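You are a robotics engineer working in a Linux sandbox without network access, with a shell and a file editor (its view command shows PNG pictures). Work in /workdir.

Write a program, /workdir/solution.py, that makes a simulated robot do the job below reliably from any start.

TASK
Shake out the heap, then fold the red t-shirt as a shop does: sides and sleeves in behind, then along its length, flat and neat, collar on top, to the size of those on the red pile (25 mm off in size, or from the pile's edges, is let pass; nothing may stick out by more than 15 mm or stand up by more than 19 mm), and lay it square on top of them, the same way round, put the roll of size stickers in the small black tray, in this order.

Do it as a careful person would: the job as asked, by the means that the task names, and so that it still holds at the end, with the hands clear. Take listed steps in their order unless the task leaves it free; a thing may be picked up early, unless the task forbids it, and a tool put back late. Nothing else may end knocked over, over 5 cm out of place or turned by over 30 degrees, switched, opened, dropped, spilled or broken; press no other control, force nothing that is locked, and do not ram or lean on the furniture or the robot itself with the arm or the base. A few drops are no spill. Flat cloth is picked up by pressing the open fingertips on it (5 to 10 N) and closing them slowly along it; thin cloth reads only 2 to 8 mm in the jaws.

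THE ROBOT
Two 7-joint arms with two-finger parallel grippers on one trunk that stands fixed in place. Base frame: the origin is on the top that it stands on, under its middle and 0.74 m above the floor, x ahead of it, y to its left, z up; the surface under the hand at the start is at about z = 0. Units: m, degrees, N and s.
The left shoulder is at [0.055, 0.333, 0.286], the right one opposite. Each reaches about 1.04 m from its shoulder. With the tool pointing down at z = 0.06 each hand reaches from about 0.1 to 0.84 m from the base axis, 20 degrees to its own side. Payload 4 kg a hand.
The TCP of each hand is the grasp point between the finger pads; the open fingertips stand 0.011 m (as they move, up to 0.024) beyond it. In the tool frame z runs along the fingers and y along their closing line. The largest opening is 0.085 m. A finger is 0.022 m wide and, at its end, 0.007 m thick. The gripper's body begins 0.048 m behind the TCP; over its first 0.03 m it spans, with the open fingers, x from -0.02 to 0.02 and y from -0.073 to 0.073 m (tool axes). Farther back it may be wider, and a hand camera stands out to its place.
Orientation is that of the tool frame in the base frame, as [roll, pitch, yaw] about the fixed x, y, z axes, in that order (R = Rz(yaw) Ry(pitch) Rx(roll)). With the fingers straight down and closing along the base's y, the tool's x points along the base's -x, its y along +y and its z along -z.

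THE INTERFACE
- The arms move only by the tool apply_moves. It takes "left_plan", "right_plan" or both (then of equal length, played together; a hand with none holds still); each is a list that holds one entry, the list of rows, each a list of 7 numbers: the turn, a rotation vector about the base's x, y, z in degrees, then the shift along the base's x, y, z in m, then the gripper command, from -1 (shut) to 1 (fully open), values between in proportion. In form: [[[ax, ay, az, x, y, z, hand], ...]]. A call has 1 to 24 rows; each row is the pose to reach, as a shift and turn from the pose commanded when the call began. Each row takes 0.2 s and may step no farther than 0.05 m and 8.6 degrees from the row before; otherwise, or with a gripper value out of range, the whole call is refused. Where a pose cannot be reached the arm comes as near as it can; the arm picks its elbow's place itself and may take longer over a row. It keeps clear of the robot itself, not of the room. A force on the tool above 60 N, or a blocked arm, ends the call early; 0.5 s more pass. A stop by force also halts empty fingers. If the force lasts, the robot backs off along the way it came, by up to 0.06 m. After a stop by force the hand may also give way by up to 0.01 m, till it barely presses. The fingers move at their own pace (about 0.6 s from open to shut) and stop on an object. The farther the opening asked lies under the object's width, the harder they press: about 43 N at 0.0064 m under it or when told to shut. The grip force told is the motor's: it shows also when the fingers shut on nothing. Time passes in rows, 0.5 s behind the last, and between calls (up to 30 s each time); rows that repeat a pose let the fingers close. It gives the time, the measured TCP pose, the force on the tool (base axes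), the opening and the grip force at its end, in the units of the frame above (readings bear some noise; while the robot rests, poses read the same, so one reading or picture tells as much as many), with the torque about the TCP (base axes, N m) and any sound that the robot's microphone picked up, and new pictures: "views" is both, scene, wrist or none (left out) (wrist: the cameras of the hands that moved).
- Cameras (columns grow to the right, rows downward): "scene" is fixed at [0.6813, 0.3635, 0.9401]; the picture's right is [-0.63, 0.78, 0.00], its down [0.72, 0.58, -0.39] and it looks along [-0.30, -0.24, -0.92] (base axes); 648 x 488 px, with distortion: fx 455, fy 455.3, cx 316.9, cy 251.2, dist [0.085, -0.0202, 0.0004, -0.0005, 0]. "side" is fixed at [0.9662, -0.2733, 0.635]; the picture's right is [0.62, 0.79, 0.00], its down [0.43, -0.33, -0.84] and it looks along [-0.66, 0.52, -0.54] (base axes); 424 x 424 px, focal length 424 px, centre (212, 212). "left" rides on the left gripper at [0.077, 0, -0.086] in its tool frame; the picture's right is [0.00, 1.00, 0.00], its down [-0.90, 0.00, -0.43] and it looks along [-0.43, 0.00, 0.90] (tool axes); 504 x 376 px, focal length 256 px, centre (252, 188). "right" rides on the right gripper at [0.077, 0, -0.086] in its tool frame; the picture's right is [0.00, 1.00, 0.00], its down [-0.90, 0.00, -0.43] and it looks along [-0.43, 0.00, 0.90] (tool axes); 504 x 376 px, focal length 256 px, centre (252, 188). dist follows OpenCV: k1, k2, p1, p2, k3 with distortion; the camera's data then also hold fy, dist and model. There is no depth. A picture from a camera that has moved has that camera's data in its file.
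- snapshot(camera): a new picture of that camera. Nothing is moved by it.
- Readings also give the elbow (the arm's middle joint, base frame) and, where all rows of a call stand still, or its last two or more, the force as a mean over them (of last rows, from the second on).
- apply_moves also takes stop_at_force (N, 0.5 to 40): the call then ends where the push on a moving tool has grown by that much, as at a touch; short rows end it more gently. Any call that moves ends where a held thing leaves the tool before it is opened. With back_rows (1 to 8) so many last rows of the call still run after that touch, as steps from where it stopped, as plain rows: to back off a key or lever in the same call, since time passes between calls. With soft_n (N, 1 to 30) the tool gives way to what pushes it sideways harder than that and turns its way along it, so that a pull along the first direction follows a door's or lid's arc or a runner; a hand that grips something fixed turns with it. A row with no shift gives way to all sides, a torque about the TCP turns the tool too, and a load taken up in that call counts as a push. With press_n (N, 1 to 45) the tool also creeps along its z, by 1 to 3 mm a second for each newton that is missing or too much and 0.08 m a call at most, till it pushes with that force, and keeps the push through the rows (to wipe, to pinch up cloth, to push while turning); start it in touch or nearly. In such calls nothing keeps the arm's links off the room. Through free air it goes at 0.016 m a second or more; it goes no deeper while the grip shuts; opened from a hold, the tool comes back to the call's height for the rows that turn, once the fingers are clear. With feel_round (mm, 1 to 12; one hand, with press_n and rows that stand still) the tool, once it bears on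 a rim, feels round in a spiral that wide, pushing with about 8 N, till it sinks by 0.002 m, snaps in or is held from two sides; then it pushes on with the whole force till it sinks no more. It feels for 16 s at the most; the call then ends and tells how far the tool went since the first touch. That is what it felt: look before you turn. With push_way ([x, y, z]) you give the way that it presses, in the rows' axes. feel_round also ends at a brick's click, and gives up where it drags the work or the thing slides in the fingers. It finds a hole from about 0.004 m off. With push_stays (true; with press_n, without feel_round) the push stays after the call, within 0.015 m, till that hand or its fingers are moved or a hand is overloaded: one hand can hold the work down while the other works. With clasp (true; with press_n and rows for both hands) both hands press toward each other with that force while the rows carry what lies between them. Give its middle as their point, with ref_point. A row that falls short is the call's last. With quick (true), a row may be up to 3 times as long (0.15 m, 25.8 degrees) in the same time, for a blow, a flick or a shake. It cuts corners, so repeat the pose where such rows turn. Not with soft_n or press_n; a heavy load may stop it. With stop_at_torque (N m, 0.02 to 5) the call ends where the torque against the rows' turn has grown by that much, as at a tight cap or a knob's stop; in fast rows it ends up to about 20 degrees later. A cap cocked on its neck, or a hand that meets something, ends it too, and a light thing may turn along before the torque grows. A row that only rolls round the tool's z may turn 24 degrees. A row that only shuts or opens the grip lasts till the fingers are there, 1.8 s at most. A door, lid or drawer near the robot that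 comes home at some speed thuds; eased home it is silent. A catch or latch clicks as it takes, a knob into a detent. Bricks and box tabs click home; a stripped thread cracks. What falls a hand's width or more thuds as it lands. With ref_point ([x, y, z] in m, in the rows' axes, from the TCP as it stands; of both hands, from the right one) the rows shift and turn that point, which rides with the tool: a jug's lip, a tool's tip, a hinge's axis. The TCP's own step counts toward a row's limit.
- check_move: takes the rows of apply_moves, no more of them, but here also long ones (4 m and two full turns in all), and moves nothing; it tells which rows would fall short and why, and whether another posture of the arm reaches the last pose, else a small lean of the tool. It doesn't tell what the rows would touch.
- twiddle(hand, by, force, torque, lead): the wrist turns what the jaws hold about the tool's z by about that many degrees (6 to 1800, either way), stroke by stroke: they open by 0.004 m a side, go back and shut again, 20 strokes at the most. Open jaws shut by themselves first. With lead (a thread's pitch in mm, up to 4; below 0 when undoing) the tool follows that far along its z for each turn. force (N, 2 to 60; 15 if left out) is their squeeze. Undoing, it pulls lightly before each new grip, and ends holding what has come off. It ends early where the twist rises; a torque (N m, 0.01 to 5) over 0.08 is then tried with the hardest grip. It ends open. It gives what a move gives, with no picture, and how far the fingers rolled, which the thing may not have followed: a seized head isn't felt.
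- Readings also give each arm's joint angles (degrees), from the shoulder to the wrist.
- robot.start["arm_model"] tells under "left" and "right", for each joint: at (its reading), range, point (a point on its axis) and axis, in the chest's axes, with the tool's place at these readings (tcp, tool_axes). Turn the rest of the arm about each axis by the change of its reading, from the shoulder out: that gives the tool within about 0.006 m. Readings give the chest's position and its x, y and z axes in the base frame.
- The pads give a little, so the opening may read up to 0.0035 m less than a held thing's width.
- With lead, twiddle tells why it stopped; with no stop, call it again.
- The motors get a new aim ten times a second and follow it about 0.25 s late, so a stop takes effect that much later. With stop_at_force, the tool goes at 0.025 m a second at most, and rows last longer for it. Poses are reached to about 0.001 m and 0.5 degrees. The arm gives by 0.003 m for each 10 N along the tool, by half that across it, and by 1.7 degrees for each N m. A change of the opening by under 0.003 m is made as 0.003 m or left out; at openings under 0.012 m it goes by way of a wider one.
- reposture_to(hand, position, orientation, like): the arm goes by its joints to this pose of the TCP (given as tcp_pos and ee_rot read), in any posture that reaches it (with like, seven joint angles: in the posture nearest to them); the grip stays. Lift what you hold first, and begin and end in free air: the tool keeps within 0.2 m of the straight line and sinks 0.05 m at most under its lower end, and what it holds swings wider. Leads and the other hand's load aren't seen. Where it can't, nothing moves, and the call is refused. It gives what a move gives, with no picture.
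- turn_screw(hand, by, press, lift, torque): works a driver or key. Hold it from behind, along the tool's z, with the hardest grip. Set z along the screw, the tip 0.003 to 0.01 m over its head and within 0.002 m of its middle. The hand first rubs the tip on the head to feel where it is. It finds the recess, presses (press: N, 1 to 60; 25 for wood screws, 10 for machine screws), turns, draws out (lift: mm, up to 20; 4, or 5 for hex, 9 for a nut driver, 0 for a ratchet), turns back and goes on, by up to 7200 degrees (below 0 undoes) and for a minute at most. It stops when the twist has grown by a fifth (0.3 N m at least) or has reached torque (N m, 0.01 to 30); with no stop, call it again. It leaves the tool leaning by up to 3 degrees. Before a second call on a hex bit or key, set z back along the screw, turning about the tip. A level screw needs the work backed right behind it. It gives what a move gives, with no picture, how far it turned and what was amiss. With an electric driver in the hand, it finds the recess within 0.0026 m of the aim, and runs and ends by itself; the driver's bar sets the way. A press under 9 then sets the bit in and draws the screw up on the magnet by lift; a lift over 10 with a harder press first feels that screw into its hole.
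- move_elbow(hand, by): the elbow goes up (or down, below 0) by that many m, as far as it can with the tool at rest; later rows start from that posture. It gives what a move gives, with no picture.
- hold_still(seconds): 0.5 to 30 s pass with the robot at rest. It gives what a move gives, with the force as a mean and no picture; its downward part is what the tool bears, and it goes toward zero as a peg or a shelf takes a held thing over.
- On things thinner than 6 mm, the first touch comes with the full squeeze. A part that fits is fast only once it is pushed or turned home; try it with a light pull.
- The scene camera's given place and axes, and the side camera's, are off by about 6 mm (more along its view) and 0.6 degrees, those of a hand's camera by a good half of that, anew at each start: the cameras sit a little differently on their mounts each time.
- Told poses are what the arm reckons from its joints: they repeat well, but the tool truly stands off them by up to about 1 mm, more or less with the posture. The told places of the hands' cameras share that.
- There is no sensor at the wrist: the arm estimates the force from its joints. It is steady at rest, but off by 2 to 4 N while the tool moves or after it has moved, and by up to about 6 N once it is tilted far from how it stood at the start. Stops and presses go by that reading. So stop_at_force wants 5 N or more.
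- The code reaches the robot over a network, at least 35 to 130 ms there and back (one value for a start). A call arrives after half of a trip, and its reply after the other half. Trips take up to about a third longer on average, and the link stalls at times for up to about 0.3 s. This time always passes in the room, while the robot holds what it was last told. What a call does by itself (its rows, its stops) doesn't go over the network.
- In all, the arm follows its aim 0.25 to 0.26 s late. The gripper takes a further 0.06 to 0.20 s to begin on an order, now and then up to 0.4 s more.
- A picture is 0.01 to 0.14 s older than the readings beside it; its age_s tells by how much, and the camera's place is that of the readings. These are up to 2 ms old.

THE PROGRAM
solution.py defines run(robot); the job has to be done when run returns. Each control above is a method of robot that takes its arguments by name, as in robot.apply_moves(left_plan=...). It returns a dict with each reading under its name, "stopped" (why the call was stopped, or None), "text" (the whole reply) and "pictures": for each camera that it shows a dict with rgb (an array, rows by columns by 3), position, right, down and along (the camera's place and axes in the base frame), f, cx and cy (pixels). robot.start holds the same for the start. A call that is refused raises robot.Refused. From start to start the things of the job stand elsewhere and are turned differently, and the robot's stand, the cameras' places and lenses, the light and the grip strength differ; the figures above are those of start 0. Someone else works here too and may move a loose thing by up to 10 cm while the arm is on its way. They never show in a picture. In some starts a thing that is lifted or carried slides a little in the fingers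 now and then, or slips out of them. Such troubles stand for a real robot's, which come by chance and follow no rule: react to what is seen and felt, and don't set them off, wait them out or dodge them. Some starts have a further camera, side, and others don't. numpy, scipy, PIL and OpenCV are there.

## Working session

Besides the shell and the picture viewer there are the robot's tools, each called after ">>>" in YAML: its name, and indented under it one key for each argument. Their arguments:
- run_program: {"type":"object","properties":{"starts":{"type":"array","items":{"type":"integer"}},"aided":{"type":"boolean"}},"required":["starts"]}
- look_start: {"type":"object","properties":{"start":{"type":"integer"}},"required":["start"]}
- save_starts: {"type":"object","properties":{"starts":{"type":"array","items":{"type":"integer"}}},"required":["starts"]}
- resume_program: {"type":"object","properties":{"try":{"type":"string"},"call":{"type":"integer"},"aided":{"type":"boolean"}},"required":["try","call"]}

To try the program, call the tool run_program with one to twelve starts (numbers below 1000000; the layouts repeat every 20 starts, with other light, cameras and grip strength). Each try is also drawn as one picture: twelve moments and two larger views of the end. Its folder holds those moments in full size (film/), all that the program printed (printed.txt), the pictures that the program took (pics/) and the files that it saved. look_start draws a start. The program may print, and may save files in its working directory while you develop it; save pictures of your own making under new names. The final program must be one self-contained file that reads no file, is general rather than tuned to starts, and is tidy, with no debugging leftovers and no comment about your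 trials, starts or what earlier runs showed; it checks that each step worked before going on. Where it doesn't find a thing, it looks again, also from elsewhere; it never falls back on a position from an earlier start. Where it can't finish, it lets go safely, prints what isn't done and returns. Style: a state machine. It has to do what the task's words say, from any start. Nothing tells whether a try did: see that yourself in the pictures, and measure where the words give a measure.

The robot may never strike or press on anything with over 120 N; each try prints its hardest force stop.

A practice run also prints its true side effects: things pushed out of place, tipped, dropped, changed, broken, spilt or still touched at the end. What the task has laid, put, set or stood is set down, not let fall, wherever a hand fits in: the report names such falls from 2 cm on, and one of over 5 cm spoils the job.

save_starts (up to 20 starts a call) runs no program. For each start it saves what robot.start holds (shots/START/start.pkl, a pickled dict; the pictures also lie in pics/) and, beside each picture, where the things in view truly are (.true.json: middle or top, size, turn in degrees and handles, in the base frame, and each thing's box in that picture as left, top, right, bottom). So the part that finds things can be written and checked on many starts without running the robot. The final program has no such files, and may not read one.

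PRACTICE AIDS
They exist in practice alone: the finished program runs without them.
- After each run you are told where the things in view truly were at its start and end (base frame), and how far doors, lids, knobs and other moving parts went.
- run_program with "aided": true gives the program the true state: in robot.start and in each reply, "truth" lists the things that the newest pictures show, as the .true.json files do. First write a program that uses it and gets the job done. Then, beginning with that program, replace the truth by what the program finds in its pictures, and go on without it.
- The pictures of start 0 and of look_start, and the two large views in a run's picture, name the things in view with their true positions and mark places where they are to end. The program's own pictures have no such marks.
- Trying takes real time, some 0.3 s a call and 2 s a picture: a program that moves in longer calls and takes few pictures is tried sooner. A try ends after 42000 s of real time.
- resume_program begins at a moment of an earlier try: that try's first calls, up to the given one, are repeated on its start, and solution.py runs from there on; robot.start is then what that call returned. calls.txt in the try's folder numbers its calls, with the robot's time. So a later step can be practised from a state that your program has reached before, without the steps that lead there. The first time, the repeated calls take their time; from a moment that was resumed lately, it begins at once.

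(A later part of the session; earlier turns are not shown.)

```bash
cd /workdir && cat src/70_fold.py src/80_stack.py src/90_run.py src/dbg.py
```

```text
    # ---- folding

    def near_line(self):
        """Where the side nearest to the robot is to be folded."""
        return float(np.clip(self.table_edge - 0.53, 0.225, 0.26))

    def turn_over(self):
        """Lift by shoulder and hem, so that the sleeve drops behind, and draw the shirt onto its front."""
        near = 0.37
        side = self.pile.corners()[np.argsort(-self.pile.corners()[:, 1])[:2]]
        side = side[np.argsort(side[:, 0])]
        y = np.interp([self.near_line() + 0.06, self.near_line() + 0.24], side[:, 0], side[:, 1]).max()
        y += np.clip((self.basket[1] - y - HEM[0]) / 2.5, 0.015, 0.035) + SHOULDER_GRIP
        span = 0.618

        def station(x, z, slack=0.0, ahead=0.0):
            return {'left': to([x - ahead, y + span - slack / 2, z + 0.08], 90), 'right': to([x, y + slack / 2, z], self.shoulder_yaw)}

        right, left = self.arms.tip('right'), self.arms.tip('left')
        inward = 0.02 * unit(above(left - right, 0))
        self.carry([{'left': to(above(left - inward, 0.22)), 'right': to(above(right + inward, 0.2))},
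                    station(self.table_edge - 0.15, 0.58, 0.03), station(self.table_edge - 0.1, 0.6)], 0.35)
        show(self.arms, 'tent')
        self.check_hold(HANDS, 'gather')
        far = self.table_edge + 0.04
        self.carry([station(far - 0.1, 0.53), station(far - 0.14, 0.6), station(far, 0.57)], 0.5)
        self.carry([station(far, self.table_edge - near - 0.02), station(near + 0.08, 0.05, ahead=0.02),
                    station(near + 0.03, 0.014, ahead=0.02), station(near, 0.008, ahead=0.02)], 0.24)
        show(self.arms, 'on its front')
        self.check_hold(HANDS, 'gather')
        self.move({'left': [to([near + 0.02, y + span, 0.07]), to([near + VARIANT.get('corner', 0.05), y + span, 0.016])]}, 0.15)
        self.let_go(['left'])
        self.frame = Box([near + self.half_width() - 0.01, y - SHOULDER_GRIP], [0, 1], 0, 0)
        return 'fold_near'

    def fold_near(self):
        """Take the hem where it is folded, let the near side hang straight, and lay the fold down taut."""
        frame = self.frame
        view, = self.look(left=[to(above(self.arms.tip('left'), 0.2)), peer('left', frame.at(0.6, -0.02), 0.52, 180)])
        cloth = Cloth([view], self.bench())
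        end = Box(frame.at(HEM[0] - 0.1, 0.0), frame.way, 0.2, 2 * self.half_width())
        side, hem = end.edge(cloth.mask, cloth.seen, 1, 1, 0.08), end.edge(cloth.mask, cloth.seen, 0, 1, 0.06)
        show(self.arms, 'corner over')
        if min(len(side), len(hem)) < 8 or cloth.shows_print():
            raise Trouble('the shirt does not lie on its front', 'gather')
        corner = end.at(np.median(hem[-8:, 1]) - VARIANT.get('fromhem', 0.024), np.median(side[-6:, 1]))
        log('hem fold', corner, side[::4, 1], hem[::4, 1], 'far', cloth.tip(frame.way - normal(frame.way)))
        outward = normal(frame.way)
        self.take_edges({'left': corner}, {'left': -outward}, VARIANT.get('hemdepth', 0.04), VARIANT.get('hemtilt', 7), 0.003, {'left': 90})
        near, (left, right) = self.near_line(), (self.arms.tip(h) for h in HANDS)
        span = np.linalg.norm(left - right) + VARIANT.get('taut', 0.016)

        def station(x, z):
            return {'left': to([x, right[1] + span, z], 90), 'right': to([x, right[1], z])}

        hang = right[0] + 0.29
        self.carry([station(right[0] + 0.08, 0.09), station(hang, 0.3)], 0.3)
        self.carry([station(hang - 0.01, 0.27), station(hang, 0.31)] * 2, 0.4)
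        show(self.arms, 'hung')
        self.check_hold(HANDS, 'gather')
        self.carry([station(near + 0.075, 0.05), station(near + 0.025, 0.014), station(near, 0.008)], 0.2)
        show(self.arms, 'laid again')
        marks = {h: self.arms.tip(h)[:2] + 0.006 * outward for h in HANDS}
        self.let_go({h: outward for h in HANDS})
        show(self.arms, 'let go')
        if VARIANT.get('pat'):
            self.pat(marks)
        self.frame = Box([near + self.half_width() - 0.01, frame.middle[1]], frame.way, 0, 0)
        return 'fold_far'

    def see_shirt(self, across=-0.08):
        """Look at the whole length of the shirt."""
        ways = {h: [to(above(self.arms.tip(h), max(0.2, self.arms.tip(h)[2]))),
                    to(above(self.frame.at(0.35 + 0.24 * SIDE[h], across), 0.42), 270 * SIDE[h], WIDE)] for h in HANDS}
        return Cloth(self.look(**ways), self.bench())

    def pull_sleeve_in(self, over):
        """Draw the far sleeve, which hangs over the table's edge by so much, onto the table."""
        across = CUFF_TOP[1] - over - 0.025
        place = self.frame.at(np.interp(across, [SEAM[1], CUFF_TOP[1]], [SEAM[0], CUFF_TOP[0]]) + 0.04, -across)
        yaw, lean = stance('right', above(place, 0.003), heading(self.frame.way))
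        self.move({'right': to(above(place, 0.2), yaw, 0.03, lean)}, FAST)
        self.pinch({'right': (place, yaw, lean)}, 0.03)
        pull = (over + 0.025) * normal(self.frame.way)
        self.move({'right': [to(above(place + 0.4 * pull, 0.03)), to(above(place + pull, 0.016))]}, 0.15)
        self.let_go(['right'])

    def fold_far(self):
        """Fold the far side and its sleeve over onto the back."""
        cloth, half = self.see_shirt(), self.half_width()
        show(self.arms, 'near folded')
        shape = np.vstack([trace(NECK[:3], 1), trace(NECK + [SEAM, CUFF_TOP, CUFF_LOW, ARMPIT, HEM, (HEM[0], 0.0)], -1)])
        frame, miss = cloth.fit(shape, self.frame, 0.06, 10)
        edge = Box(frame.at(0.36, 0), frame.way, 0.7, 2 * half).edge(cloth.mask, cloth.seen, 1, 1, 0.09)
        log('far fit', frame.middle, heading(frame.way), miss, 'near edge', edge[::3, 1])
        if miss > 0.012 or len(edge) < 10:
            raise Trouble('the shirt does not lie flat', 'gather')
        slope, offset = np.polyfit(edge[:, 0] + 0.36, edge[:, 1], 1)
        strip = Box(frame.at(0, offset - half), along(heading(frame.way) + np.degrees(slope)), 0, 0)
        self.frame, inward = frame, normal(strip.way)
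        cuff = frame.at(CUFF_TOP[0], -CUFF_TOP[1])
        over = cuff[0] - self.table_edge
        if over > 0.004:
            self.pull_sleeve_in(over)
            cloth = self.see_shirt()
            show(self.arms, 'pulled in')
        corner = cloth.tip(strip.way - inward, frame.at(HEM[0], -HEM[1]), 0.07)
        tip = cloth.tip(-inward - 0.3 * strip.way, cuff, 0.18)
        if corner is None or tip is None:
            raise Trouble('the far corners are not seen', 'gather')
        aim = {'left': (corner - 0.02 * strip.way, heading(inward), 90), 'right': (tip, heading(strip.way), None)}
        aim = {h: (p, *stance(h, above(p, 0.003), closing, usual)) for h, (p, closing, usual) in aim.items()}
        views = self.look(**{h: to(above(p, 0.15), yaw, WIDE, lean) for h, (p, yaw, lean) in aim.items()})
        again = Cloth(views[1:], self.bench()).tip(-inward - 0.3 * strip.way, tip, 0.04)
        side = Box(corner - 0.05 * strip.way, strip.way, 0.1, 0.0)
        cloth = Cloth(views[:1], self.bench())
        edge = side.edge(cloth.mask, cloth.seen, 1, -1, 0.03)
        if again is None or len(edge) < 8:
            raise Trouble('the far corners have moved', 'fold_far')
        place = again + 0.003 * strip.way + VARIANT.get('cuff', 0.018) * inward
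        log('far grips', 'tip', tip, again, 'cuff', cuff, 'corner', corner, edge[::4, 1], 'strip', strip.middle, heading(strip.way))
        self.take_edges({'left': side.at(0.032, -np.median(edge[-8:, 1]))}, {'left': inward}, VARIANT.get('fardepth', 0.024), 6, 0.0028, {'left': 90})
        self.pinch({'right': (place, *aim['right'][1:])}, 0.03)
        self.check_hold(HANDS, 'fold_far')
        flat = {'left': self.arms.tip('left')[:2], 'right': place + (cuff - again) * (over > 0.004)}
        ways = {}
        for hand, taken_up in (('left', 0.004), ('right', VARIANT.get('taken', 0.055))):
            down, across = strip.local(flat[hand])
            flap = -half - across - taken_up
            ways[hand] = [to(above(strip.at(down, share * flap - half), 0.018 + up * flap)) for share, up in ARCH]
        self.move(ways, 0.2)
        show(self.arms, 'far over')
        held, marks = [self.holds(h) for h in HANDS], {h: self.arms.tip(h)[:2] for h in HANDS}
        self.let_go({h: inward for h in HANDS}, wipe=VARIANT.get('farwipe', 0.0))
        show(self.arms, 'let go')
        if not all(held):
            raise Trouble('the far side slipped from the fingers', 'fold_far')
        if VARIANT.get('sweep'):
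            z = VARIANT['sweep']
            self.move({'right': [to(above(marks['right'] + on * inward, z + up), gap=0.016, rows=2)
                                 for on, up in ((-0.06, 0.04), (-0.06, 0.0), (0.035, 0.0), (0.05, 0.05))]}, 0.15)
            show(self.arms, 'swept')
        if VARIANT.get('pat'):
            self.pat({'left': marks['left'] - 0.02 * inward, 'right': marks['right']})
        self.frame = strip
        return 'fold_length'

    def fold_length(self):
        """Lift the collar end by the shoulders and turn it over onto the hem."""
        cloth = self.see_shirt(0.0)
        show(self.arms, 'sides in')
        strip = Box(self.frame.at(HEM[0] / 2, 0), self.frame.way, HEM[0], 2 * self.half_width()).fitted(cloth.mask, cloth.seen)
        if strip is None:
            raise Trouble('the folded sides are not seen', 'gather')
        top = strip.edge(cloth.mask, cloth.seen, 0, -1, 0.06)
        log('strip', strip.middle, heading(strip.way), strip.length, strip.width, 'top', top[::3, 1],
            'near', strip.edge(cloth.mask, cloth.seen, 1, 1)[::3, 1], 'far', strip.edge(cloth.mask, cloth.seen, 1, -1)[::3, 1])
        scan(self, {h: strip.at(0.17 * SIDE[h], 0) for h in HANDS}, 'strip')
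        near, far = (strip.edge(cloth.mask, cloth.seen, 1, sign) for sign in (1, -1))
        neck, hem = (strip.at(sign * strip.length / 2, np.mean(near[part, 1] - far[part, 1].mean()) / 2)
                     for sign, part in ((-1, slice(0, 4)), (1, slice(-4, None))))
        frame = Box(neck, unit(hem - neck), 0, 0)
        corner = cloth.tip(strip.way - normal(strip.way))
        sides = {h: strip.local(neck)[1] - SIDE[h] * (strip.width / 2 - VARIANT.get('shin', 0.026)) for h in HANDS}
        shoulders = {h: strip.at(-np.interp(sides[h], top[:, 0], top[:, 1]), sides[h]) for h in HANDS}
        self.take_edges(shoulders, {h: frame.way for h in HANDS}, VARIANT.get('shdepth', 0.036), VARIANT.get('shtilt', 4), 0.002, leans=APART)
        held_at = {h: frame.local(self.arms.tip(h)[:2]) for h in HANDS}
        fold = self.pile.length + VARIANT.get('longer', 0.016)
        drag = min(frame.at(2 * fold, 0)[1] - 0.26, frame.at(fold, 0)[1] - self.pile_side() - 0.03)
        log('held at', held_at, 'fold', fold, 'drag', drag, 'neck', neck, 'hem', hem)

        def station(crease, share, z):
            apart = np.clip(0.33 - share / 1.5, 0, 1)
            return {h: to(above(crease.at(share * (fold - held_at[h][0]), held_at[h][1]), z), lean=apart * APART[h]) for h in HANDS}

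        crease = Box(frame.at(fold - drag, 0), frame.way, 0, 0)
        self.carry([station(Box(frame.at(fold - moved, 0), frame.way, 0, 0), -1, 0.07) for moved in (0, drag + 0.03)], 0.2)
        show(self.arms, 'dragged')
        self.check_hold(HANDS, 'fold_length')
        self.carry([station(crease, -0.75, 0.13), station(crease, 0.0, 0.17), station(crease, 0.4, 0.14), {h: to() for h in HANDS}], 0.22, views='wrist')
        moved = Cloth(self.views(['left']), self.bench(), 0.008).tip(strip.way - normal(strip.way), corner - drag * frame.way, 0.07)
        log('hem corner', corner - drag * frame.way, moved)
        if moved is not None:
            hem = hem + moved - corner
            way = unit(hem - frame.at(-drag, 0))
            crease = Box(hem - (HEM[0] - fold) * way, way, 0, 0)
        self.carry([station(crease, 0.7, 0.09), station(crease, 1.0, 0.018)], 0.2, views='both')
        show(self.arms, 'turned over')
        held, marks = [self.holds(h) for h in HANDS], {h: self.arms.tip(h)[:2] for h in HANDS}
        self.let_go({h: crease.way for h in HANDS}, 0.03, wipe=VARIANT.get('shwipe', 0.0))
        show(self.arms, 'let go')
        if not all(held):
            raise Trouble('the collar end slipped from the fingers', 'gather')
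        if VARIANT.get('pat'):
            self.pat(marks)
        self.packet = Box(crease.at(fold / 2 - 0.008, 0), -crease.way, fold - 0.01, strip.width)
        return 'stack'

    # ---- onto the pile

    def see_packet(self):
        """Measure the folded shirt on the table with the left camera, and the pile anew with the right one."""
        lifted = {h: to(above(self.arms.tip(h), max(0.2, self.arms.tip(h)[2]))) for h in HANDS}
        left, right = self.look(left=[lifted['left'], peer('left', self.packet.middle, 0.55, 180)],
                                right=[lifted['right'], peer('right', self.pile.middle, 0.585, -270)], hide_pile=False)
        pile = find_pile(right)
        log('pile again', pile and (self.pile.local(pile.middle), heading(pile.way) - heading(self.pile.way), pile.length, pile.width))
        if pile is not None and np.linalg.norm(pile.middle - self.pile.middle) > 0.006:
            self.pile = pile
        cloth = Cloth([self.without_pile(left)], self.bench(), 0.01)
        packet, found = self.packet.fitted(cloth.mask, cloth.seen), find_print(cloth.plan)
        if packet is None or found is None:
            raise Trouble('the folded shirt is not seen', 'gather')
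        log('packet', packet.middle, heading(packet.way), packet.length, packet.width, 'sun', packet.local(found[0]), heading(found[1]))
        for axis in (0, 1):
            for sign in (-1, 1):
                log('   edge', axis, sign, packet.edge(cloth.mask, cloth.seen, axis, sign)[::3, 1])
        return packet, cloth

    def stack(self):
        """Lift the folded shirt by its sides near the collar, all layers together, and draw it onto the pile from the far side."""
        (packet, cloth), pile = self.see_packet(), self.pile
        show(self.arms, 'folded')
        scan(self, {'left': packet.middle}, 'packet')
        half = packet.length / 2
        down = max(2 * packet.length - HEM[0], 0.035) + VARIANT.get('behind', 0.02) - half
        inward = {h: -SIDE[h] * normal(packet.way) for h in HANDS}
        edges = {h: packet.edge(cloth.mask, cloth.seen, 1, SIDE[h]) for h in HANDS}
        edges = {h: packet.at(down, SIDE[h] * np.interp(down + np.linspace(0, 0.03, 4), *e.T).max()) for h, e in edges.items()}
        self.take_edges(edges, inward, VARIANT.get('bite', 0.034), VARIANT.get('tilt', 10), 0.0045, {'left': 90, 'right': -270})
        held = {h: packet.local(self.arms.tip(h)[:2]) + [0, SIDE[h] * VARIANT.get('spread', 0.006)] for h in HANDS}
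        states = {h: self.arms.state(h) for h in HANDS}
        down = np.mean([held[h][0] for h in HANDS])
        hang, turn = half - down, wrap(heading(pile.way) - heading(packet.way), 90)

        def station(middle, z, share):
            """The hands with the line between them at middle, turned by a share of the whole turn."""
            frame, ways = Box(middle, along(heading(packet.way) + share * turn), 0, 0), {}
            for hand in HANDS:
                p, lean = frame.at(held[hand][0] - down, held[hand][1]), states[hand][4:6]
                lean = np.linalg.norm(lean) * along(heading(lean) + share * turn) + share * VARIANT.get('pitch', 0) * frame.way
                lean[0] = min(lean[0], np.degrees((p[0] - 0.235) / WRIST_TO_TIP) + 30 * (1 - share))
                ways[hand] = to(above(p, z), min(states[hand][3] + share * turn, 280), lean=lean)
            return ways

        begin, end = packet.at(down, 0), pile.at(down - 0.003, 0.003)
        start, first, top = begin + hang * packet.way, end + (hang + VARIANT.get('beyond', 0.035)) * pile.way, PILE_TOP + hang + 0.035
        log('stack', held, turn, first, end)
        self.carry([station(begin + 0.04 * packet.way, 0.06, 0), station(start, hang + 0.02, 0)], 0.24, views='both')
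        show(self.arms, 'peeled')
        self.check_hold(HANDS, 'stack')
        self.carry([station(start, top, 0)] + [station(start + u * (first - start), top, u) for u in np.linspace(0.2, 1, 5)], 0.2, views='both')
        show(self.arms, 'over the pile')
        self.check_hold(HANDS, 'gather')
        self.carry([station(first, top - 0.045, 1), station(end + 0.085 * pile.way, PILE_TOP + 0.075, 1),
                    station(end + 0.025 * pile.way, PILE_TOP + 0.028, 1), station(end, PILE_TOP + 0.016, 1)], 0.2, views='both')
        show(self.arms, 'on the pile')
        self.marks = {h: self.arms.tip(h)[:2] + SIDE[h] * 0.012 * normal(pile.way) for h in HANDS}
        self.let_go({h: SIDE[h] * normal(pile.way) for h in HANDS}, 0.04)
        show(self.arms, 'let go')
        return 'inspect'

    def inspect(self):
        for again in (0, 1):
            if again:
                self.move({h: to(above(p, 0.2), 170 * SIDE[h], lean=[0, -8 * SIDE[h]]) for h, p in self.marks.items()}, FAST)
                self.pat(self.marks, PILE_TOP)
            lifted = {h: to(above(self.arms.tip(h), 0.25)) for h in HANDS}
            self.move({'left': [lifted['left'], to([0.45, self.pile.middle[1] + 0.5, 0.3], 270, WIDE)], 'right': [lifted['right'], to()]}, FAST)
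            view, _ = self.look(right=peer('right', self.pile.middle, 0.585, -270), left=to(), hide_pile=False)
            box = find_pile(view, PILE_TOP + 0.01)
            show(self.arms, 'stacked')
            log('result', box and (self.pile.local(box.middle), heading(box.way) - heading(self.pile.way), box.length, box.width))
            scan(self, {'right': self.pile.middle}, 'stack', -270, PILE_TOP)
        self.move({'right': to([0.4, -0.4, 0.35], -180)}, FAST)
        return 'return_tray'


    def give_up(self):
        for hand in HANDS:
            if self.holds(hand) and self.arms.gap[hand] < 0.01:
                self.move({hand: to(above(self.arms.tip(hand), 0.06))}, FAST)
                self.let_go([hand])
        if self.pile is not None:
            self.overview([0.48, self.middle_y()])
        show(self.arms, 'gave up')
        return 'done'


VARIANT = {}


def run(robot):
    VARIANT.update(VARIANTS.get(round(robot.start['left_tcp_pos'][0], 4), {}))
    job, state, count = Job(robot), 'survey', 0
    state = restore(job) or state
    while state != 'done':
        log('==', state)
        remember(job, state)
        try:
            state = getattr(job, state)()
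        except Trouble as trouble:
            log('TROUBLE', str(trouble))
            print('trouble in', state, ':', trouble)
            count += 1
            state = trouble.state if trouble.state == state and count < 3 and state[:4] in ('clea', 'retu', 'stow', 'take') else 'give_up'


import time
LOG = open('log.txt', 'w')
T0 = time.time()
def log(*a):
    print(*[np.round(x, 3).tolist() if isinstance(x, np.ndarray) else (round(x, 3) if isinstance(x, float) else x) for x in a], file=LOG); LOG.flush()
def show(arms, tag=''):
    L = arms.reply
    log(tag, 't=%.1f real=%.0f' % (L['clock'], time.time() - T0), *[(h[0], np.round(arms.tip(h), 3).tolist(), L[h+'_force'], L[h+'_grip_width'], round(L[h+'_joint angles'][2])) for h in HANDS], L.get('stopped') or '')
    for t in L.get('truth', []) or []:
        if t.get('name') == 'red t-shirt': log('    ', t['own_corners'], 'neck', t['neck'], 'top', t['top_z'], 'open', t['lies_open'])

_move = Arms.move
def _logged(self, ways, *a, **k):
    ok = _move(self, ways, *a, **k)
    odd = [l[:200] for l in self.reply['text'].split('\n') if l and ':' not in l[:24] and 'joints allow' not in l]
    if not ok or (odd and 'press_n' not in k): log('  ! move', ok, list(ways), 't=%.1f' % self.reply['clock'], self.reply['stopped'], odd[:3], *([] if ok else [self.reply[h + '_joint angles'] for h in ways]))
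    return ok
Arms.move = _logged

import pickle, base64
RESUME = None
def remember(job, state):
    d = {k: (('box', vars(v)) if isinstance(v, Box) else v) for k, v in vars(job).items() if k not in ('robot', 'arms', 'move', 'seen')}
    with open('states.txt', 'a') as f:
        print(state, job.arms.reply['clock'], base64.b64encode(pickle.dumps((state, d, dict(job.arms.gap), dict(VARIANT)))).decode(), file=f)
def restore(job):
    if RESUME is None: return None
    state, d, gap, variant = pickle.loads(base64.b64decode(RESUME[0]))
    for k, v in d.items(): setattr(job, k, Box(**v[1]) if isinstance(v, tuple) and isinstance(v[0], str) and v[0] == 'box' else v)
    job.arms.gap.update(gap); VARIANT.clear(); VARIANT.update(variant); VARIANT.update(RESUME[1])
    return state

def scan(job, spots, tag, yaw=None, floor=0.0):
    for shift in (-0.06, 0.0, 0.06):
        d = np.array([0, shift]) if yaw is None else np.array([shift, 0])
        job.move({h: [peer(h, p + d, 0.36 + floor, yaw or 180 * SIDE[h]), to()] for h, p in spots.items()}, FAST, views='wrist')
        log('scan', tag, *[(h, np.round(job.arms.reply['pictures'][h]['position'], 4).tolist()) for h in spots])
```

```bash
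cd /workdir && cat src/20_vision.py src/30_things.py; cat hmap.py vis2.py
```

```text
# ---------------------------------------------------------------- seeing

CELL = 0.0025
GRID_X, GRID_Y = np.meshgrid(np.arange(0.0, 1.0, CELL), np.arange(-0.85, 1.05, CELL), indexing='ij')
GRID = np.stack([GRID_X, GRID_Y], -1)
PILE_TOP, TRAY_SIZE, TRAY_TOP, ROLL_SIZE, ROLL_TOP, BASKET_TOP = 0.039, 0.11, 0.025, 0.052, 0.028, 0.10


def cells(points):
    """Row and column of places on the table, as fractions."""
    return (np.asarray(points)[..., :2] - GRID[0, 0]) / CELL


def sample(layer, points):
    at = np.moveaxis(cells(points), -1, 0)
    return ndimage.map_coordinates(layer.astype(np.float32, copy=False), at, order=1, mode='nearest')


def disc(radius):
    n = 2 * int(round(radius / CELL)) + 1
    return cv2.getStructuringElement(cv2.MORPH_ELLIPSE, (n, n))


def morph(mask, operation, radius):
    return cv2.morphologyEx(mask.astype(np.uint8), operation, disc(radius)) > 0


def polygon(points):
    mask = np.zeros(GRID_X.shape, np.uint8)
    cv2.fillPoly(mask, [np.round(cells(points)[:, ::-1]).astype(np.int32)], 1)
    return mask > 0


def blobs(mask, least_area):
    """The connected parts of a mask, largest first."""
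    count, labels, stats, _ = cv2.connectedComponentsWithStats(mask.astype(np.uint8))
    order = sorted(range(1, count), key=lambda i: -stats[i, 4])
    return [labels == i for i in order if stats[i, 4] * CELL ** 2 >= least_area]


def outline(mask):
    found, _ = cv2.findContours(mask.astype(np.uint8), cv2.RETR_EXTERNAL, cv2.CHAIN_APPROX_NONE)
    return np.vstack(found)[:, 0, ::-1] * CELL + GRID[0, 0] if found else np.zeros((0, 2))


def filled(mask):
    found, _ = cv2.findContours(mask.astype(np.uint8), cv2.RETR_EXTERNAL, cv2.CHAIN_APPROX_SIMPLE)
    return cv2.drawContours(np.zeros(mask.shape, np.uint8), found, -1, 1, -1) > 0


def area(mask):
    return float(mask.sum()) * CELL ** 2


class View:
    """One picture of a hand's camera, its colours told against the table's."""

    def __init__(self, picture, gap):
        self.origin = np.array(picture['position'], float)
        self.axes = np.array([picture['right'], picture['down'], picture['along']], float)
        self.focal, self.middle = picture['f'], np.array([picture['cx'], picture['cy']], float)
        rgb = cv2.GaussianBlur(np.asarray(picture['rgb'], np.float32), (0, 0), 0.6) + 6
        row, column = np.indices(rgb.shape[:2])
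        ahead, aside = (row - self.middle[1]) / self.focal, np.abs(column - self.middle[0]) / self.focal
        clear = (ahead < 0.09) | ((gap > 0.08) & ((ahead < 0.14) | ((aside < 0.3) & (ahead < 0.62))))
        tone = self.tones(rgb)
        wood = clear & (np.abs(tone[..., 0] - 0.2) < 0.2) & (np.abs(tone[..., 1] - 0.35) < 0.22) & (rgb[..., 1] > 60)
        table = np.median(rgb[wood], axis=0) if wood.sum() > 500 else np.array([160.0, 130.0, 95.0])
        self.image = np.dstack([rgb / table, clear]).astype(np.float32)

    @staticmethod
    def tones(rgb):
        """Red over green, green over blue, and brightness, as logarithms."""
        r, g, b = np.moveaxis(np.log(np.maximum(rgb, 1e-3)), -1, 0)
        return np.stack([r - g, g - b, g], -1)

    def pixels(self, points):
        local = (np.asarray(points) - self.origin) @ self.axes.T
        return self.middle + self.focal * local[..., :2] / np.maximum(local[..., 2:], 1e-3)

    def shadow(self, points, z=0.0):
        """Where points in the air seem to lie on the level z."""
        rays = np.asarray(points) - self.origin
        return (self.origin + rays * ((z - self.origin[2]) / np.minimum(rays[:, 2], -0.01))[:, None])[:, :2]

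    def hide(self, points, radius=0.0):
        """Blind the view to all that the hull of these points covers."""
        depth = (np.asarray(points) - self.origin) @ self.axes[2]
        front = depth > 0.03
        rim = np.array([along(a) for a in range(0, 360, 45)])
        spots = self.pixels(np.asarray(points)[front])[:, None] + (self.focal * radius / depth[front])[:, None, None] * rim
        if front.any():
            clear = np.ascontiguousarray(self.image[..., 3])
            cv2.fillConvexPoly(clear, cv2.convexHull(np.clip(spots, -5000, 5000).reshape(-1, 2).astype(np.int32)), 0)
            self.image[..., 3] = clear

    def plan(self, z=0.0):
        """The picture as it looks from straight above, if all in it lay at the level z."""
        at = self.pixels(np.dstack([GRID, np.full(GRID_X.shape, z)])).astype(np.float32)
        image = cv2.remap(self.image, at[..., 0], at[..., 1], cv2.INTER_LINEAR)
        slant = np.linalg.norm(GRID - self.origin[:2], axis=-1) / (self.origin[2] - z)
        return Plan(image[..., :3], (image[..., 3] > 0.99) & (slant < 1.6), slant)


class Plan:
    """A map of the table: which cells are seen, and their kinds of colour."""

    def __init__(self, colour, seen, slant):
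        self.colour, self.seen, self.slant = colour, seen, slant
        warm, yellow, light = np.moveaxis(View.tones(colour), -1, 0)
        self.red = seen & (warm > 0.33) & (yellow < 0.25)
        self.yellow = seen & (((yellow > 0.4) & (light > -0.3)) | ((yellow > 0.17) & (light > 0.1)))
        self.teal = seen & (warm < -0.5)
        grey = seen & (warm < 0.2) & (warm + yellow < -0.24)
        self.dark = ((grey & (light < -0.1)) | (seen & (light < -1.05))) & ~self.teal & ~self.red
        self.white = seen & (colour[..., 2] > 1.3) & (colour[..., 0] > 1.0) & (yellow < 0)

    @staticmethod
    def merge(plans):
        """Each cell from the view that sees it most nearly from above."""
        slants = np.array([np.where(p.seen, p.slant, np.inf) for p in plans])
        colour = np.take_along_axis(np.array([p.colour for p in plans]), slants.argmin(0)[None, ..., None], 0)[0]
        return Plan(colour, np.isfinite(slants.min(0)), slants.min(0))

    def cloth(self):
        """All that is red shirt, with its print."""
        red = morph(self.red, cv2.MORPH_OPEN, CELL)
        near = cv2.distanceTransform((~red).astype(np.uint8), cv2.DIST_L2, 3) * CELL < 0.12
        inked = (self.yellow | self.teal | self.dark) & near
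        parts = blobs(morph(red | inked, cv2.MORPH_CLOSE, 0.005), 0.0004)
        return filled(sum((p for p in parts if area(p & red) > 0.15 * area(p)), np.zeros(red.shape, int)) > 0)


class Box:
    """A rectangle on the table: its middle, the way from its collar to its foot, its length and width."""

    def __init__(self, middle, way, length, width):
        self.middle, self.way, self.length, self.width = np.asarray(middle), np.asarray(way), length, width

    @staticmethod
    def around(mask, way):
        """The rectangle that a mask fills, its length as near to way as can be."""
        points = GRID[mask]
        turn = cv2.minAreaRect(outline(mask).astype(np.float32))[2]
        way = along(wrap(turn, heading(way), 90))
        frame = np.array([way, normal(way)])
        low, high = np.percentile(points @ frame.T, [0.3, 99.7], axis=0)
        return Box((low + high) / 2 @ frame, way, *(high - low + CELL))

    def at(self, down, across):
        return self.middle + down * self.way + across * normal(self.way)

    def local(self, points):
        return (np.asarray(points) - self.middle) @ np.array([self.way, normal(self.way)]).T

    def corners(self, margin=0.0):
        return np.array([self.at(a * (self.length / 2 + margin), b * (self.width / 2 + margin))
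                         for a, b in ((-1, -1), (-1, 1), (1, 1), (1, -1))])

    def edge(self, mask, seen, axis, sign, reach=0.05):
        """Where the mask ends along one side: rows of (place along that side, distance from the middle)."""
        half = np.array([self.length, self.width]) / 2
        places, depths = np.linspace(-0.8, 0.8, 25) * half[1 - axis], half[axis] + np.arange(-reach, reach, 0.001)
        local = np.zeros((len(places), len(depths), 2))
        local[..., axis], local[..., 1 - axis] = sign * depths, places[:, None]
        points = self.middle + local @ np.array([self.way, normal(self.way)])
        outside = sample(mask, points) < 0.5
        first = outside.argmax(1)
        good = (first > 0) & (sample(seen, points[np.arange(len(places)), np.minimum(first + 4, len(depths) - 1)]) > 0.9)
        return np.c_[places, depths[first]][good]

    def fitted(self, mask, seen):
        """This box set on the mask's straight sides and foot and on its collar's peaks; None if they are not seen."""
        box = self
        for _ in range(3):
            edges = {(axis, sign): box.edge(mask, seen, axis, sign) for axis in (0, 1) for sign in (-1, 1)}
            if min(len(e) for e in edges.values()) < 6:
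                return None
            slopes = [(1 if axis else -1) * sign * (e[6:, 1] - e[:-6, 1]) / (e[6:, 0] - e[:-6, 0])
                      for (axis, sign), e in edges.items() if (axis, sign) != (0, -1)]
            collar, foot = np.percentile(edges[0, -1][:, 1], 92), np.median(edges[0, 1][:, 1])
            right, left = np.median(edges[1, -1][:, 1]), np.median(edges[1, 1][:, 1])
            way = along(heading(box.way) + np.degrees(np.median(np.concatenate(slopes + [[0.0]]))))
            box = Box(box.at((foot - collar) / 2, (left - right) / 2), way, collar + foot, left + right)
        return box


def find_roll(view):
    """The middle of the white ring with its dark core."""
    plan = view.plan(ROLL_TOP)
    blue = np.where(plan.seen, np.log(np.maximum(plan.colour[..., 2], 1e-3)), 0).astype(np.float32)
    radius = np.hypot(*(np.indices((37, 37)) - 18)) * CELL

    def mean(layer, inner, outer):
        ring = ((radius >= inner) & (radius <= outer)).astype(np.float32)
        return cv2.filter2D(layer, -1, ring / ring.sum())

    ring = mean(blue, 0.015, 0.024)
    spread = np.sqrt(np.maximum(mean(blue ** 2, 0.015, 0.024) - ring ** 2, 0))
    score = np.minimum(ring - mean(blue, 0, 0.009), ring - mean(blue, 0.034, 0.043)) - spread
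    score[(mean(plan.seen.astype(np.float32), 0, 0.03) < 0.98) | (ring < 0.15)] = 0
    best = np.unravel_index(score.argmax(), score.shape)
    if score[best] < 0.2:
        return None
    near = (np.linalg.norm(GRID - GRID[best], axis=-1) < 0.012) & (score > 0.7 * score[best])
    return GRID[near].mean(0)


def find_tray(view):
    """The dark square that stands free on the table."""
    plan = view.plan(TRAY_TOP - 0.005)
    if not plan.dark.any():
        return None
    part = ndimage.find_objects(plan.seen.astype(int))[0]
    dark = filled(morph(plan.dark, cv2.MORPH_CLOSE, 0.005))
    layers = [layer[part].astype(np.float32) for layer in (dark, plan.seen, plan.seen & ~plan.dark & ~plan.red)]
    offsets = np.moveaxis(np.indices((81, 81)) - 40, 0, -1) * CELL
    angles, scores = np.arange(-45, 45, 3), []
    for angle in angles:
        size = 2 * np.abs(offsets @ np.array([along(angle), along(angle + 90)]).T).max(-1)
        inside = np.clip((TRAY_SIZE - size) / (2 * CELL) + 0.5, 0, 1)
        around = (size < TRAY_SIZE + 0.03) - inside
        solid, seen, clear = (cv2.filter2D(layer, -1, kernel / kernel.sum(), borderType=cv2.BORDER_CONSTANT)
                              for layer, kernel in zip(layers, (inside, inside + around, around)))
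        scores.append(np.where((solid > 0.85) & (seen > 0.95) & (clear > 0.62), 2 * solid + clear, 0))
    scores = np.array(scores)
    if scores.max() == 0:
        return None
    turns, rows, columns = np.nonzero(scores > scores.max() - 0.03)
    way = along(heading(np.mean([along(4 * a) for a in angles[turns]], 0)) / 4)
    return Box(GRID[part][rows, columns].mean(0), way, TRAY_SIZE, TRAY_SIZE)


def find_basket(view, tray):
    """The basket's corner nearest to the work: its far and its right edge."""
    plan = view.plan(BASKET_TOP)
    solid = filled(morph(morph(plan.dark | plan.red, cv2.MORPH_CLOSE, 0.005), cv2.MORPH_OPEN, 0.005))
    beyond = (GRID_Y > tray.middle[1] - 0.05) & (GRID_X > 0.15) & (GRID_X < tray.middle[0] + 0.2)
    rim = view.shadow([above(p, TRAY_TOP) for p in tray.corners(0.015)], BASKET_TOP)
    parts = blobs(solid & beyond & ~polygon(rim), 0.01)
    if not parts:
        return None
    points = GRID[parts[0]]
    right = np.percentile(points[:, 1], 0.5)
    return np.array([np.percentile(points[points[:, 1] < right + 0.08, 0], 99.5), right])


def find_table_edge(view):
    """How far ahead the table ends: the first line across the view at which the colour jumps."""
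    plan = view.plan(0.0)
    tones = cv2.blur(View.tones(plan.colour), (9, 1))
    jump = np.linalg.norm(tones[4:] - tones[:-4], axis=-1)
    bare = plan.seen & ~np.roll(plan.dark | plan.red, 3, axis=0)
    usable = plan.seen[4:] & bare[:-4] & (np.abs(GRID_Y[4:] - view.origin[1]) < 0.3)
    level = np.array([np.percentile(j[u], 35) if u.sum() > 60 else 0 for j, u in zip(jump, usable)])
    level[GRID_X[4:, 0] < 0.56] = 0
    if level.max() < 0.06:
        return None
    first = int(np.argmax(level > max(0.06, 0.3 * level.max())))
    return GRID_X[first + 2 + level[first:first + 5].argmax(), 0]


def find_print(plan):
    """The middle of the print's sun and the way from it to the waves, which lie away from the collar."""
    bright = plan.seen & (plan.colour[..., 1] > 0.9) & ~plan.teal
    for waves in blobs(morph(plan.teal, cv2.MORPH_CLOSE, 0.005), 0.002):
        middle = GRID[waves].mean(0)
        way = np.linalg.eigh(np.cov(GRID[waves].T))[1][:, 0]
        sun = morph(bright & (np.linalg.norm(GRID - middle, axis=-1) < 0.11) & plan.cloth(), cv2.MORPH_OPEN, 0.02)
        if area(sun) > 0.0025:
            sun = GRID[blobs(sun, 0)[0]].mean(0)
            return sun, way * np.sign(way @ (middle - sun))
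    return None


def find_pile(view, top=PILE_TOP):
    """The top one of the folded shirts."""
    plan = view.plan(top)
    found = find_print(plan)
    if found is None:
        return None
    return Box(found[0] - 0.075 * found[1], found[1], 0.36, 0.28).fitted(plan.cloth(), plan.seen)
"""height map by plane sweep from two or more pictures"""
from vis import *
def hmap(files,x,y,zs,cell=0.001,win=0.012):
    X,Y=np.meshgrid(np.arange(*x,cell),np.arange(*y,cell),indexing='ij'); V=[View(load(f),0.085) for f in files]
    def warp(v,z,d=(0,0)):
        at=v.pixels(np.dstack([X+d[0],Y+d[1],np.full(X.shape,z)])).astype(np.float32)
        im=np.log(np.maximum(cv2.remap(v.image[...,:3],at[...,0],at[...,1],cv2.INTER_CUBIC),0.02)); return im
    def hp(im): return im-cv2.GaussianBlur(im,(0,0),6)
    g=lambda a: cv2.GaussianBlur(a,(0,0),win/cell)
    def score(z,d):
        a,b=hp(warp(V[0],z)),hp(warp(V[1],z,d)); a,b=np.tanh(a/0.04),np.tanh(b/0.04)
        return g((a*b).sum(-1))/np.sqrt(g((a*a).sum(-1))*g((b*b).sum(-1))+1e-9)
    base=unit((V[1].origin-V[0].origin)[:2]); best=None
    for e in np.arange(-0.008,0.0081,0.001):
        S=np.array([score(z,e*normal(base)) for z in zs[::2]]); m=S.max(0).mean()
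        if best is None or m>best[0]: best=(m,e)
    S=np.array([score(z,best[1]*normal(base)) for z in zs]); H=zs[S.argmax(0)]
    return H,S.max(0),warp(V[0],np.median(H))
def draw(H,C,im,z0,z1):
    c=cv2.applyColorMap(np.clip((H-z0)/(z1-z0)*255,0,255).astype(np.uint8),cv2.COLORMAP_TURBO); c[C<0.25]=0
    a=np.clip(np.exp(im)*[150,125,95],0,255).astype(np.uint8)[...,::-1]
    return np.hstack([a[::-1,::-1],c[::-1,::-1]])
if __name__=='__main__':
    H,C,im=hmap(['runs/008_start14/pics/112_left.png','runs/008_start14/pics/112_right.png'],(0.15,0.55),(-0.15,0.33),np.arange(-0.01,0.05,0.001),win=0.008)
    cv2.imwrite('tmp/a.png',cv2.resize(draw(H,C,im,-0.005,0.045),None,fx=1.4,fy=1.4))
    print(np.round(H[30:-30:30,20:-20:24][::-1,::-1]*1000).astype(int))
from vis import *
def scans(run,s):
    """{tag: [[files per hand] ...]} matched by camera position"""
    P={h:[(f,np.array(json.load(open(f[:-4]+'.json'))['position'])) for f in pics(run,s,h)] for h in HANDS}; out={}; last={h:'' for h in HANDS}
    for l in open(f'/workdir/runs/{run:03d}_start{s}/log.txt'):
        if l.startswith('scan'):
            for h,p in re.findall(r"\('(\w+)', (\[.*?\])\)",l):
                f=[f for f,q in P[h] if f>last[h] and np.abs(q-eval(p)).max()<0.0011][0]; last[h]=f; out.setdefault((l.split()[1],h),[]).append(f)
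    return out
def before(run,s,f,h): return [g for g in pics(run,s,h) if g[-200:].split('/')[-1][:3]<f.split('/')[-1][:3]][-1]
def pile(run,s):
    L=[x for x in open(f'/workdir/runs/{run:03d}_start{s}/log.txt') if x.startswith('found')][0]; v=[float(x) for x in re.findall(r'-?\d+\.\d+',L)]
    return Box(v[2:4],along(v[4]),v[5],v[6])
def one(f,z,x,y,k,name,box=None):
    im=up(classes(View(load(f),0.085).plan(z))[0],x,y); im=cv2.resize(im,None,fx=k,fy=k,interpolation=cv2.INTER_CUBIC)
    if box: cv2.polylines(im,[np.round(np.array([[y[1]-c[1],x[1]-c[0]] for c in box.corners()])/CELL*k-k/2).astype(np.int32)],True,(0,255,0),1)
    return lab(im,name)
if __name__=='__main__':
    run,what=int(sys.argv[1]),sys.argv[2]; T=[]
    for s in (map(int,sys.argv[3:]) if len(sys.argv)>3 else runs(run)):
        S=scans(run,s)
        if what=='strip' and ('strip','left') in S:
            f=S['strip','left'][0]; f=before(run,s,f,'left'); l,r=load(f)['position'],load(f.replace('left','right'))['position']; c=(l[1]+r[1])/2
            T.append(top(f,HANDS,0.004,(0.17,0.57),(c-0.38,c+0.38),1.6,str(s))); n=3
        if what=='packet' and ('packet','left') in S:
            f=before(run,s,S['packet','left'][0],'left'); l=load(f)['position']; T.append(one(f,0.012,(l[0]-0.19,l[0]+0.19),(l[1]-0.22,l[1]+0.22),2.1,str(s))); n=4
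        if what=='stack' and ('stack','right') in S:
            f=before(run,s,S['stack','right'][0],'right'); b=pile(run,s); p=b.middle; T.append(one(f,0.052,(p[0]-0.23,p[0]+0.23),(p[1]-0.21,p[1]+0.21),2.1,str(s),b)); n=4
    grid(T,n)
```

```bash
cd /workdir && for s in 0 18; do echo "--- $s"; sed -n '/== return_tray/,$p' runs/011_start$s/log.txt | cut -c1-260 | grep -v '^     '; done; for s in 4 5; do echo "--- $s"; sed -n '/== fold_length/,$p' runs/011_start$s/log.txt | cut -c1-420| grep -v '^     '; done
```

```text
--- 0
== return_tray
tray again None
tray t=327.2 real=11694 ('l', [0.628, 0.548, 0.012], [-0.9, -0.8, -0.1], 0.0028, -60) ('r', [0.401, -0.4, 0.351], [1.3, 0.5, -0.5], 0.0848, -91) 
== stow_roll
roll t=343.7 real=11760 ('l', [0.728, 0.54, 0.007], [-2.1, -0.8, 4.6], 0.0516, -66) ('r', [0.401, -0.4, 0.351], [2.0, -0.1, -1.2], 0.0848, -91) 
roll grip 1.2
--- 18
== return_tray
tray again None
tray t=356.6 real=12636 ('l', [0.515, 0.547, 0.011], [-0.7, -0.6, -1.5], 0.0028, -35) ('r', [0.4, -0.399, 0.35], [-1.3, 0.8, 1.1], 0.0852, -87) 
== stow_roll
roll t=388.8 real=12787 ('l', [0.626, 0.544, 0.005], [-1.7, 0.8, 5.3], 0.0536, -20) ('r', [0.4, -0.399, 0.35], [-1.3, 1.2, 1.0], 0.0852, -87) 
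roll grip 2.4
--- 4
== fold_length
unwinding left [-140.4, 7.1, -148.8, 87.1, 3.3, 99.0, -97.9]
sides in t=236.1 real=9038 ('l', [0.317, 0.296, 0.42], [1.0, 1.7, 1.4], 0.0852, -14) ('r', [0.35, -0.182, 0.42], [-1.2, -0.3, -0.7], 0.0852, -3) 
strip [0.335, 0.056] 92.096 0.689 0.276 top [0.329, 0.347, 0.334, 0.328, 0.327, 0.329, 0.335, 0.337, 0.323] near [0.137, 0.137, 0.135, 0.132, 0.135, 0.14, 0.142, 0.14, 0.14] far [0.139, 0.139, 0.139, 0.139, 0.139, 0.137, 0.137, 0.137, 0.134]
scan strip ('left', [0.3287, 0.1653, 0.3603]) ('right', [0.342, -0.1748, 0.3612])
scan strip ('left', [0.3296, 0.2251, 0.3602]) ('right', [0.3411, -0.1143, 0.3608])
scan strip ('left', [0.3303, 0.2848, 0.3592]) ('right', [0.3423, -0.056, 0.3622])
edge grips ('left', [0.46, -0.259], 182, [10.0, 4.0]) ('right', [0.236, -0.262], -178, [-14.0, 3.0]) 0.052
  ! move False ['left', 'right'] t=244.5 None ['left hand out of reach, approached as far as the arm can: row 5 (row 5: the arm would meet the other arm; short by 0.049 m and 0.0 degrees)'] [44.4, 39.5, -23.8, 76.7, 28.1, 64.2, -76.3] [26.4, 5.4, 2.9, 129.1, -4.3, 54.8, -18.9]
  ! move False ['left', 'right'] t=248.0 None ['left hand out of reach, approached as far as the arm can: row 1 (row 1: the arm would meet the other arm; short by 0.058 m and 1.0 degrees)'] [28.4, 66.4, -82.0, 70.5, 76.0, 93.2, -98.9] [24.3, 12.7, 8.6, 135.2, -9.4, 43.8, -6.2]
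  ! move False ['left', 'right'] t=249.0 None ['left hand out of reach, approached as far as the arm can: row 2 (row 2: the arm would meet the other arm; short by 0.021 m and 0.0 degrees)'] [31.3, 68.8, -79.5, 66.1, 77.1, 92.1, -96.9] [21.4, 17.8, 7.8, 137.6, -12.3, 37.2, -1.0]
pinched t=251.4 real=9090 ('l', [0.429, -0.141, 0.107], [0.7, 0.2, -0.6], 0.0, -79) ('r', [0.238, -0.223, 0.068], [-0.6, -0.3, -0.2], 0.0, 6) 
edge grips ('left', [0.46, -0.255], 182, [19.0, 10.0]) ('right', [0.236, -0.258], -178, [-15.0, 8.0]) 0.06
  ! move False ['left', 'right'] t=256.6 None ['left hand out of reach, approached as far as the arm can: row 1 (row 1: the arm would meet the other arm; short by 0.046 m and 4.0 degrees)'] [33.3, 64.4, -79.7, 60.0, 74.1, 96.6, -92.8] [-15.1, 11.5, -35.6, 130.2, 1.7, 52.9, -19.7]
  ! move False ['left', 'right'] t=257.9 None ['left hand out of reach, approached as far as the arm can: row 1 (row 1: the arm would meet the other arm; short by 0.071 m and 5.0 degrees)'] [34.0, 64.9, -79.0, 59.4, 74.6, 96.3, -92.8] [-16.5, 18.8, -33.3, 134.7, 2.9, 42.1, -16.6]
  ! move False ['left', 'right'] t=259.6 None ['left hand out of reach, approached as far as the arm can: row 2 (row 2: the arm would meet the other arm; short by 0.012 m and 1.0 degrees)'] [37.3, 68.5, -76.6, 56.8, 77.9, 95.1, -92.8] [-15.7, 23.7, -31.2, 137.1, 5.3, 35.4, -17.0]
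pinched t=262.0 real=9133 ('l', [0.438, -0.161, 0.122], [1.2, 0.0, 0.4], 0.0, -76) ('r', [0.234, -0.226, 0.06], [-0.9, -0.2, 1.1], 0.0, -31) 
edge grips ('left', [0.459, -0.251], 182, [11.0, 6.0]) ('right', [0.235, -0.254], -178, [-15.0, 5.0]) 0.068
  ! move False ['left', 'right'] t=267.5 None ['left hand out of reach, approached as far as the arm can: row 1 (row 1: the arm would meet the other arm; short by 0.077 m and 4.0 degrees)', 'right hand out of reach, approached as far as the arm can: row 1 (row 1: the arm would meet the other arm; short by 0.004 m and 6.0 degrees)'] [54.9, 49.3, -15.1, 51.0, 25.4, 79.2, -70.8] [-21.7, 12.8, -35.3, 131.8, -2.4, 50.5, -
  ! move False ['left', 'right'] t=268.5 None ['left hand out of reach, approached as far as the arm can: row 1 (row 1: the arm would meet the other arm; short by 0.067 m and 2.0 degrees)'] [55.1, 50.0, -14.9, 50.9, 25.4, 78.7, -71.0] [-17.4, 19.6, -32.9, 135.4, 2.1, 40.7, -14.5]
  ! move False ['left', 'right'] t=269.8 None ['left hand out of reach, approached as far as the arm can: row 3 (row 3: the arm would meet the other arm; short by 0.018 m and 0.0 degrees)'] [56.1, 56.8, -13.7, 47.7, 25.5, 76.4, -71.7] [-13.0, 26.4, -28.8, 138.2, 6.5, 31.3, -18.2]
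pinched t=272.2 real=9184 ('l', [0.446, -0.181, 0.114], [0.5, -0.3, -0.7], 0.0, -14) ('r', [0.234, -0.22, 0.044], [0.4, -1.2, 0.4], 0.0, -28) 
TROUBLE the edge of the cloth cannot be pinched
== give_up
gave up t=277.7 real=9213 ('l', [0.48, 0.306, 0.4], [0.5, -0.6, 1.6], 0.0852, 7) ('r', [0.48, -0.213, 0.4], [-2.5, -1.6, 0.7], 0.0852, 31) 
--- 5
== fold_length
unwinding left [13.1, 15.4, 66.8, 71.6, -14.8, 102.0, -40.0]
sides in t=233.5 real=8553 ('l', [0.381, 0.542, 0.419], [-0.3, -0.5, 1.3], 0.085, 1) ('r', [0.388, 0.063, 0.42], [-1.5, 2.7, -1.8], 0.085, 7) 
strip [0.387, 0.3] 91.087 0.682 0.281 top [0.324, 0.341, 0.333, 0.327, 0.325, 0.324, 0.329, 0.337, 0.322] near [0.155, 0.148, 0.14, 0.136, 0.137, 0.141, 0.139, 0.143, 0.149] far [0.13, 0.131, 0.137, 0.141, 0.14, 0.141, 0.143, 0.144, 0.145]
scan strip ('left', [0.3836, 0.4105, 0.3602]) ('right', [0.3895, 0.0714, 0.3602])
scan strip ('left', [0.3843, 0.4712, 0.3601]) ('right', [0.3899, 0.1316, 0.3616])
scan strip ('left', [0.3829, 0.5295, 0.3604]) ('right', [0.3899, 0.1904, 0.3606])
edge grips ('left', [0.498, -0.014], 180, [-10.0, 4.0]) ('right', [0.269, -0.011], -180, [14.0, 4.0]) 0.058
pinched t=247.6 real=8817 ('l', [0.498, 0.014, 0.005], [-0.5, -2.3, 9.5], 0.0039, 2) ('r', [0.27, 0.018, 0.005], [-1.6, -1.4, 9.2], 0.0062, 2) 
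held at {'left': array([ 0.05399719, -0.11454219]), 'right': array([0.05894327, 0.11364556])} fold 0.371 drag 0.376 neck [0.383, -0.041] hem [0.38, 0.641]
  ! move False ['left', 'right'] t=249.0 stopped in row 4 (right hand): the held thing left the tool; the commanded pose is now the measured one ['stopped in row 4 (right hand): the held thing left the tool; the commanded pose is now the measured one'] [35.5, 52.4, 0.4, 65.7, -6.4, 70.6, -33.2] [59.1, 26.1, -10.3, 124.7, 36.7, 29.4, -100.0]
dragged t=249.0 real=8930 ('l', [0.498, -0.024, 0.066], [-0.4, -1.0, 0.6], 0.0035, 0) ('r', [0.268, -0.021, 0.068], [-3.6, 2.3, -1.7], 0.0, -10) stopped in row 4 (right hand): the held thing left the tool; the commanded pose is now the measured one
TROUBLE the cloth is not in the fingers
== give_up
gave up t=255.1 real=9075 ('l', [0.479, 0.572, 0.4], [-0.6, -0.2, 2.2], 0.085, 34) ('r', [0.481, 0.052, 0.4], [-4.9, 2.6, -0.8], 0.0846, 2) 
```

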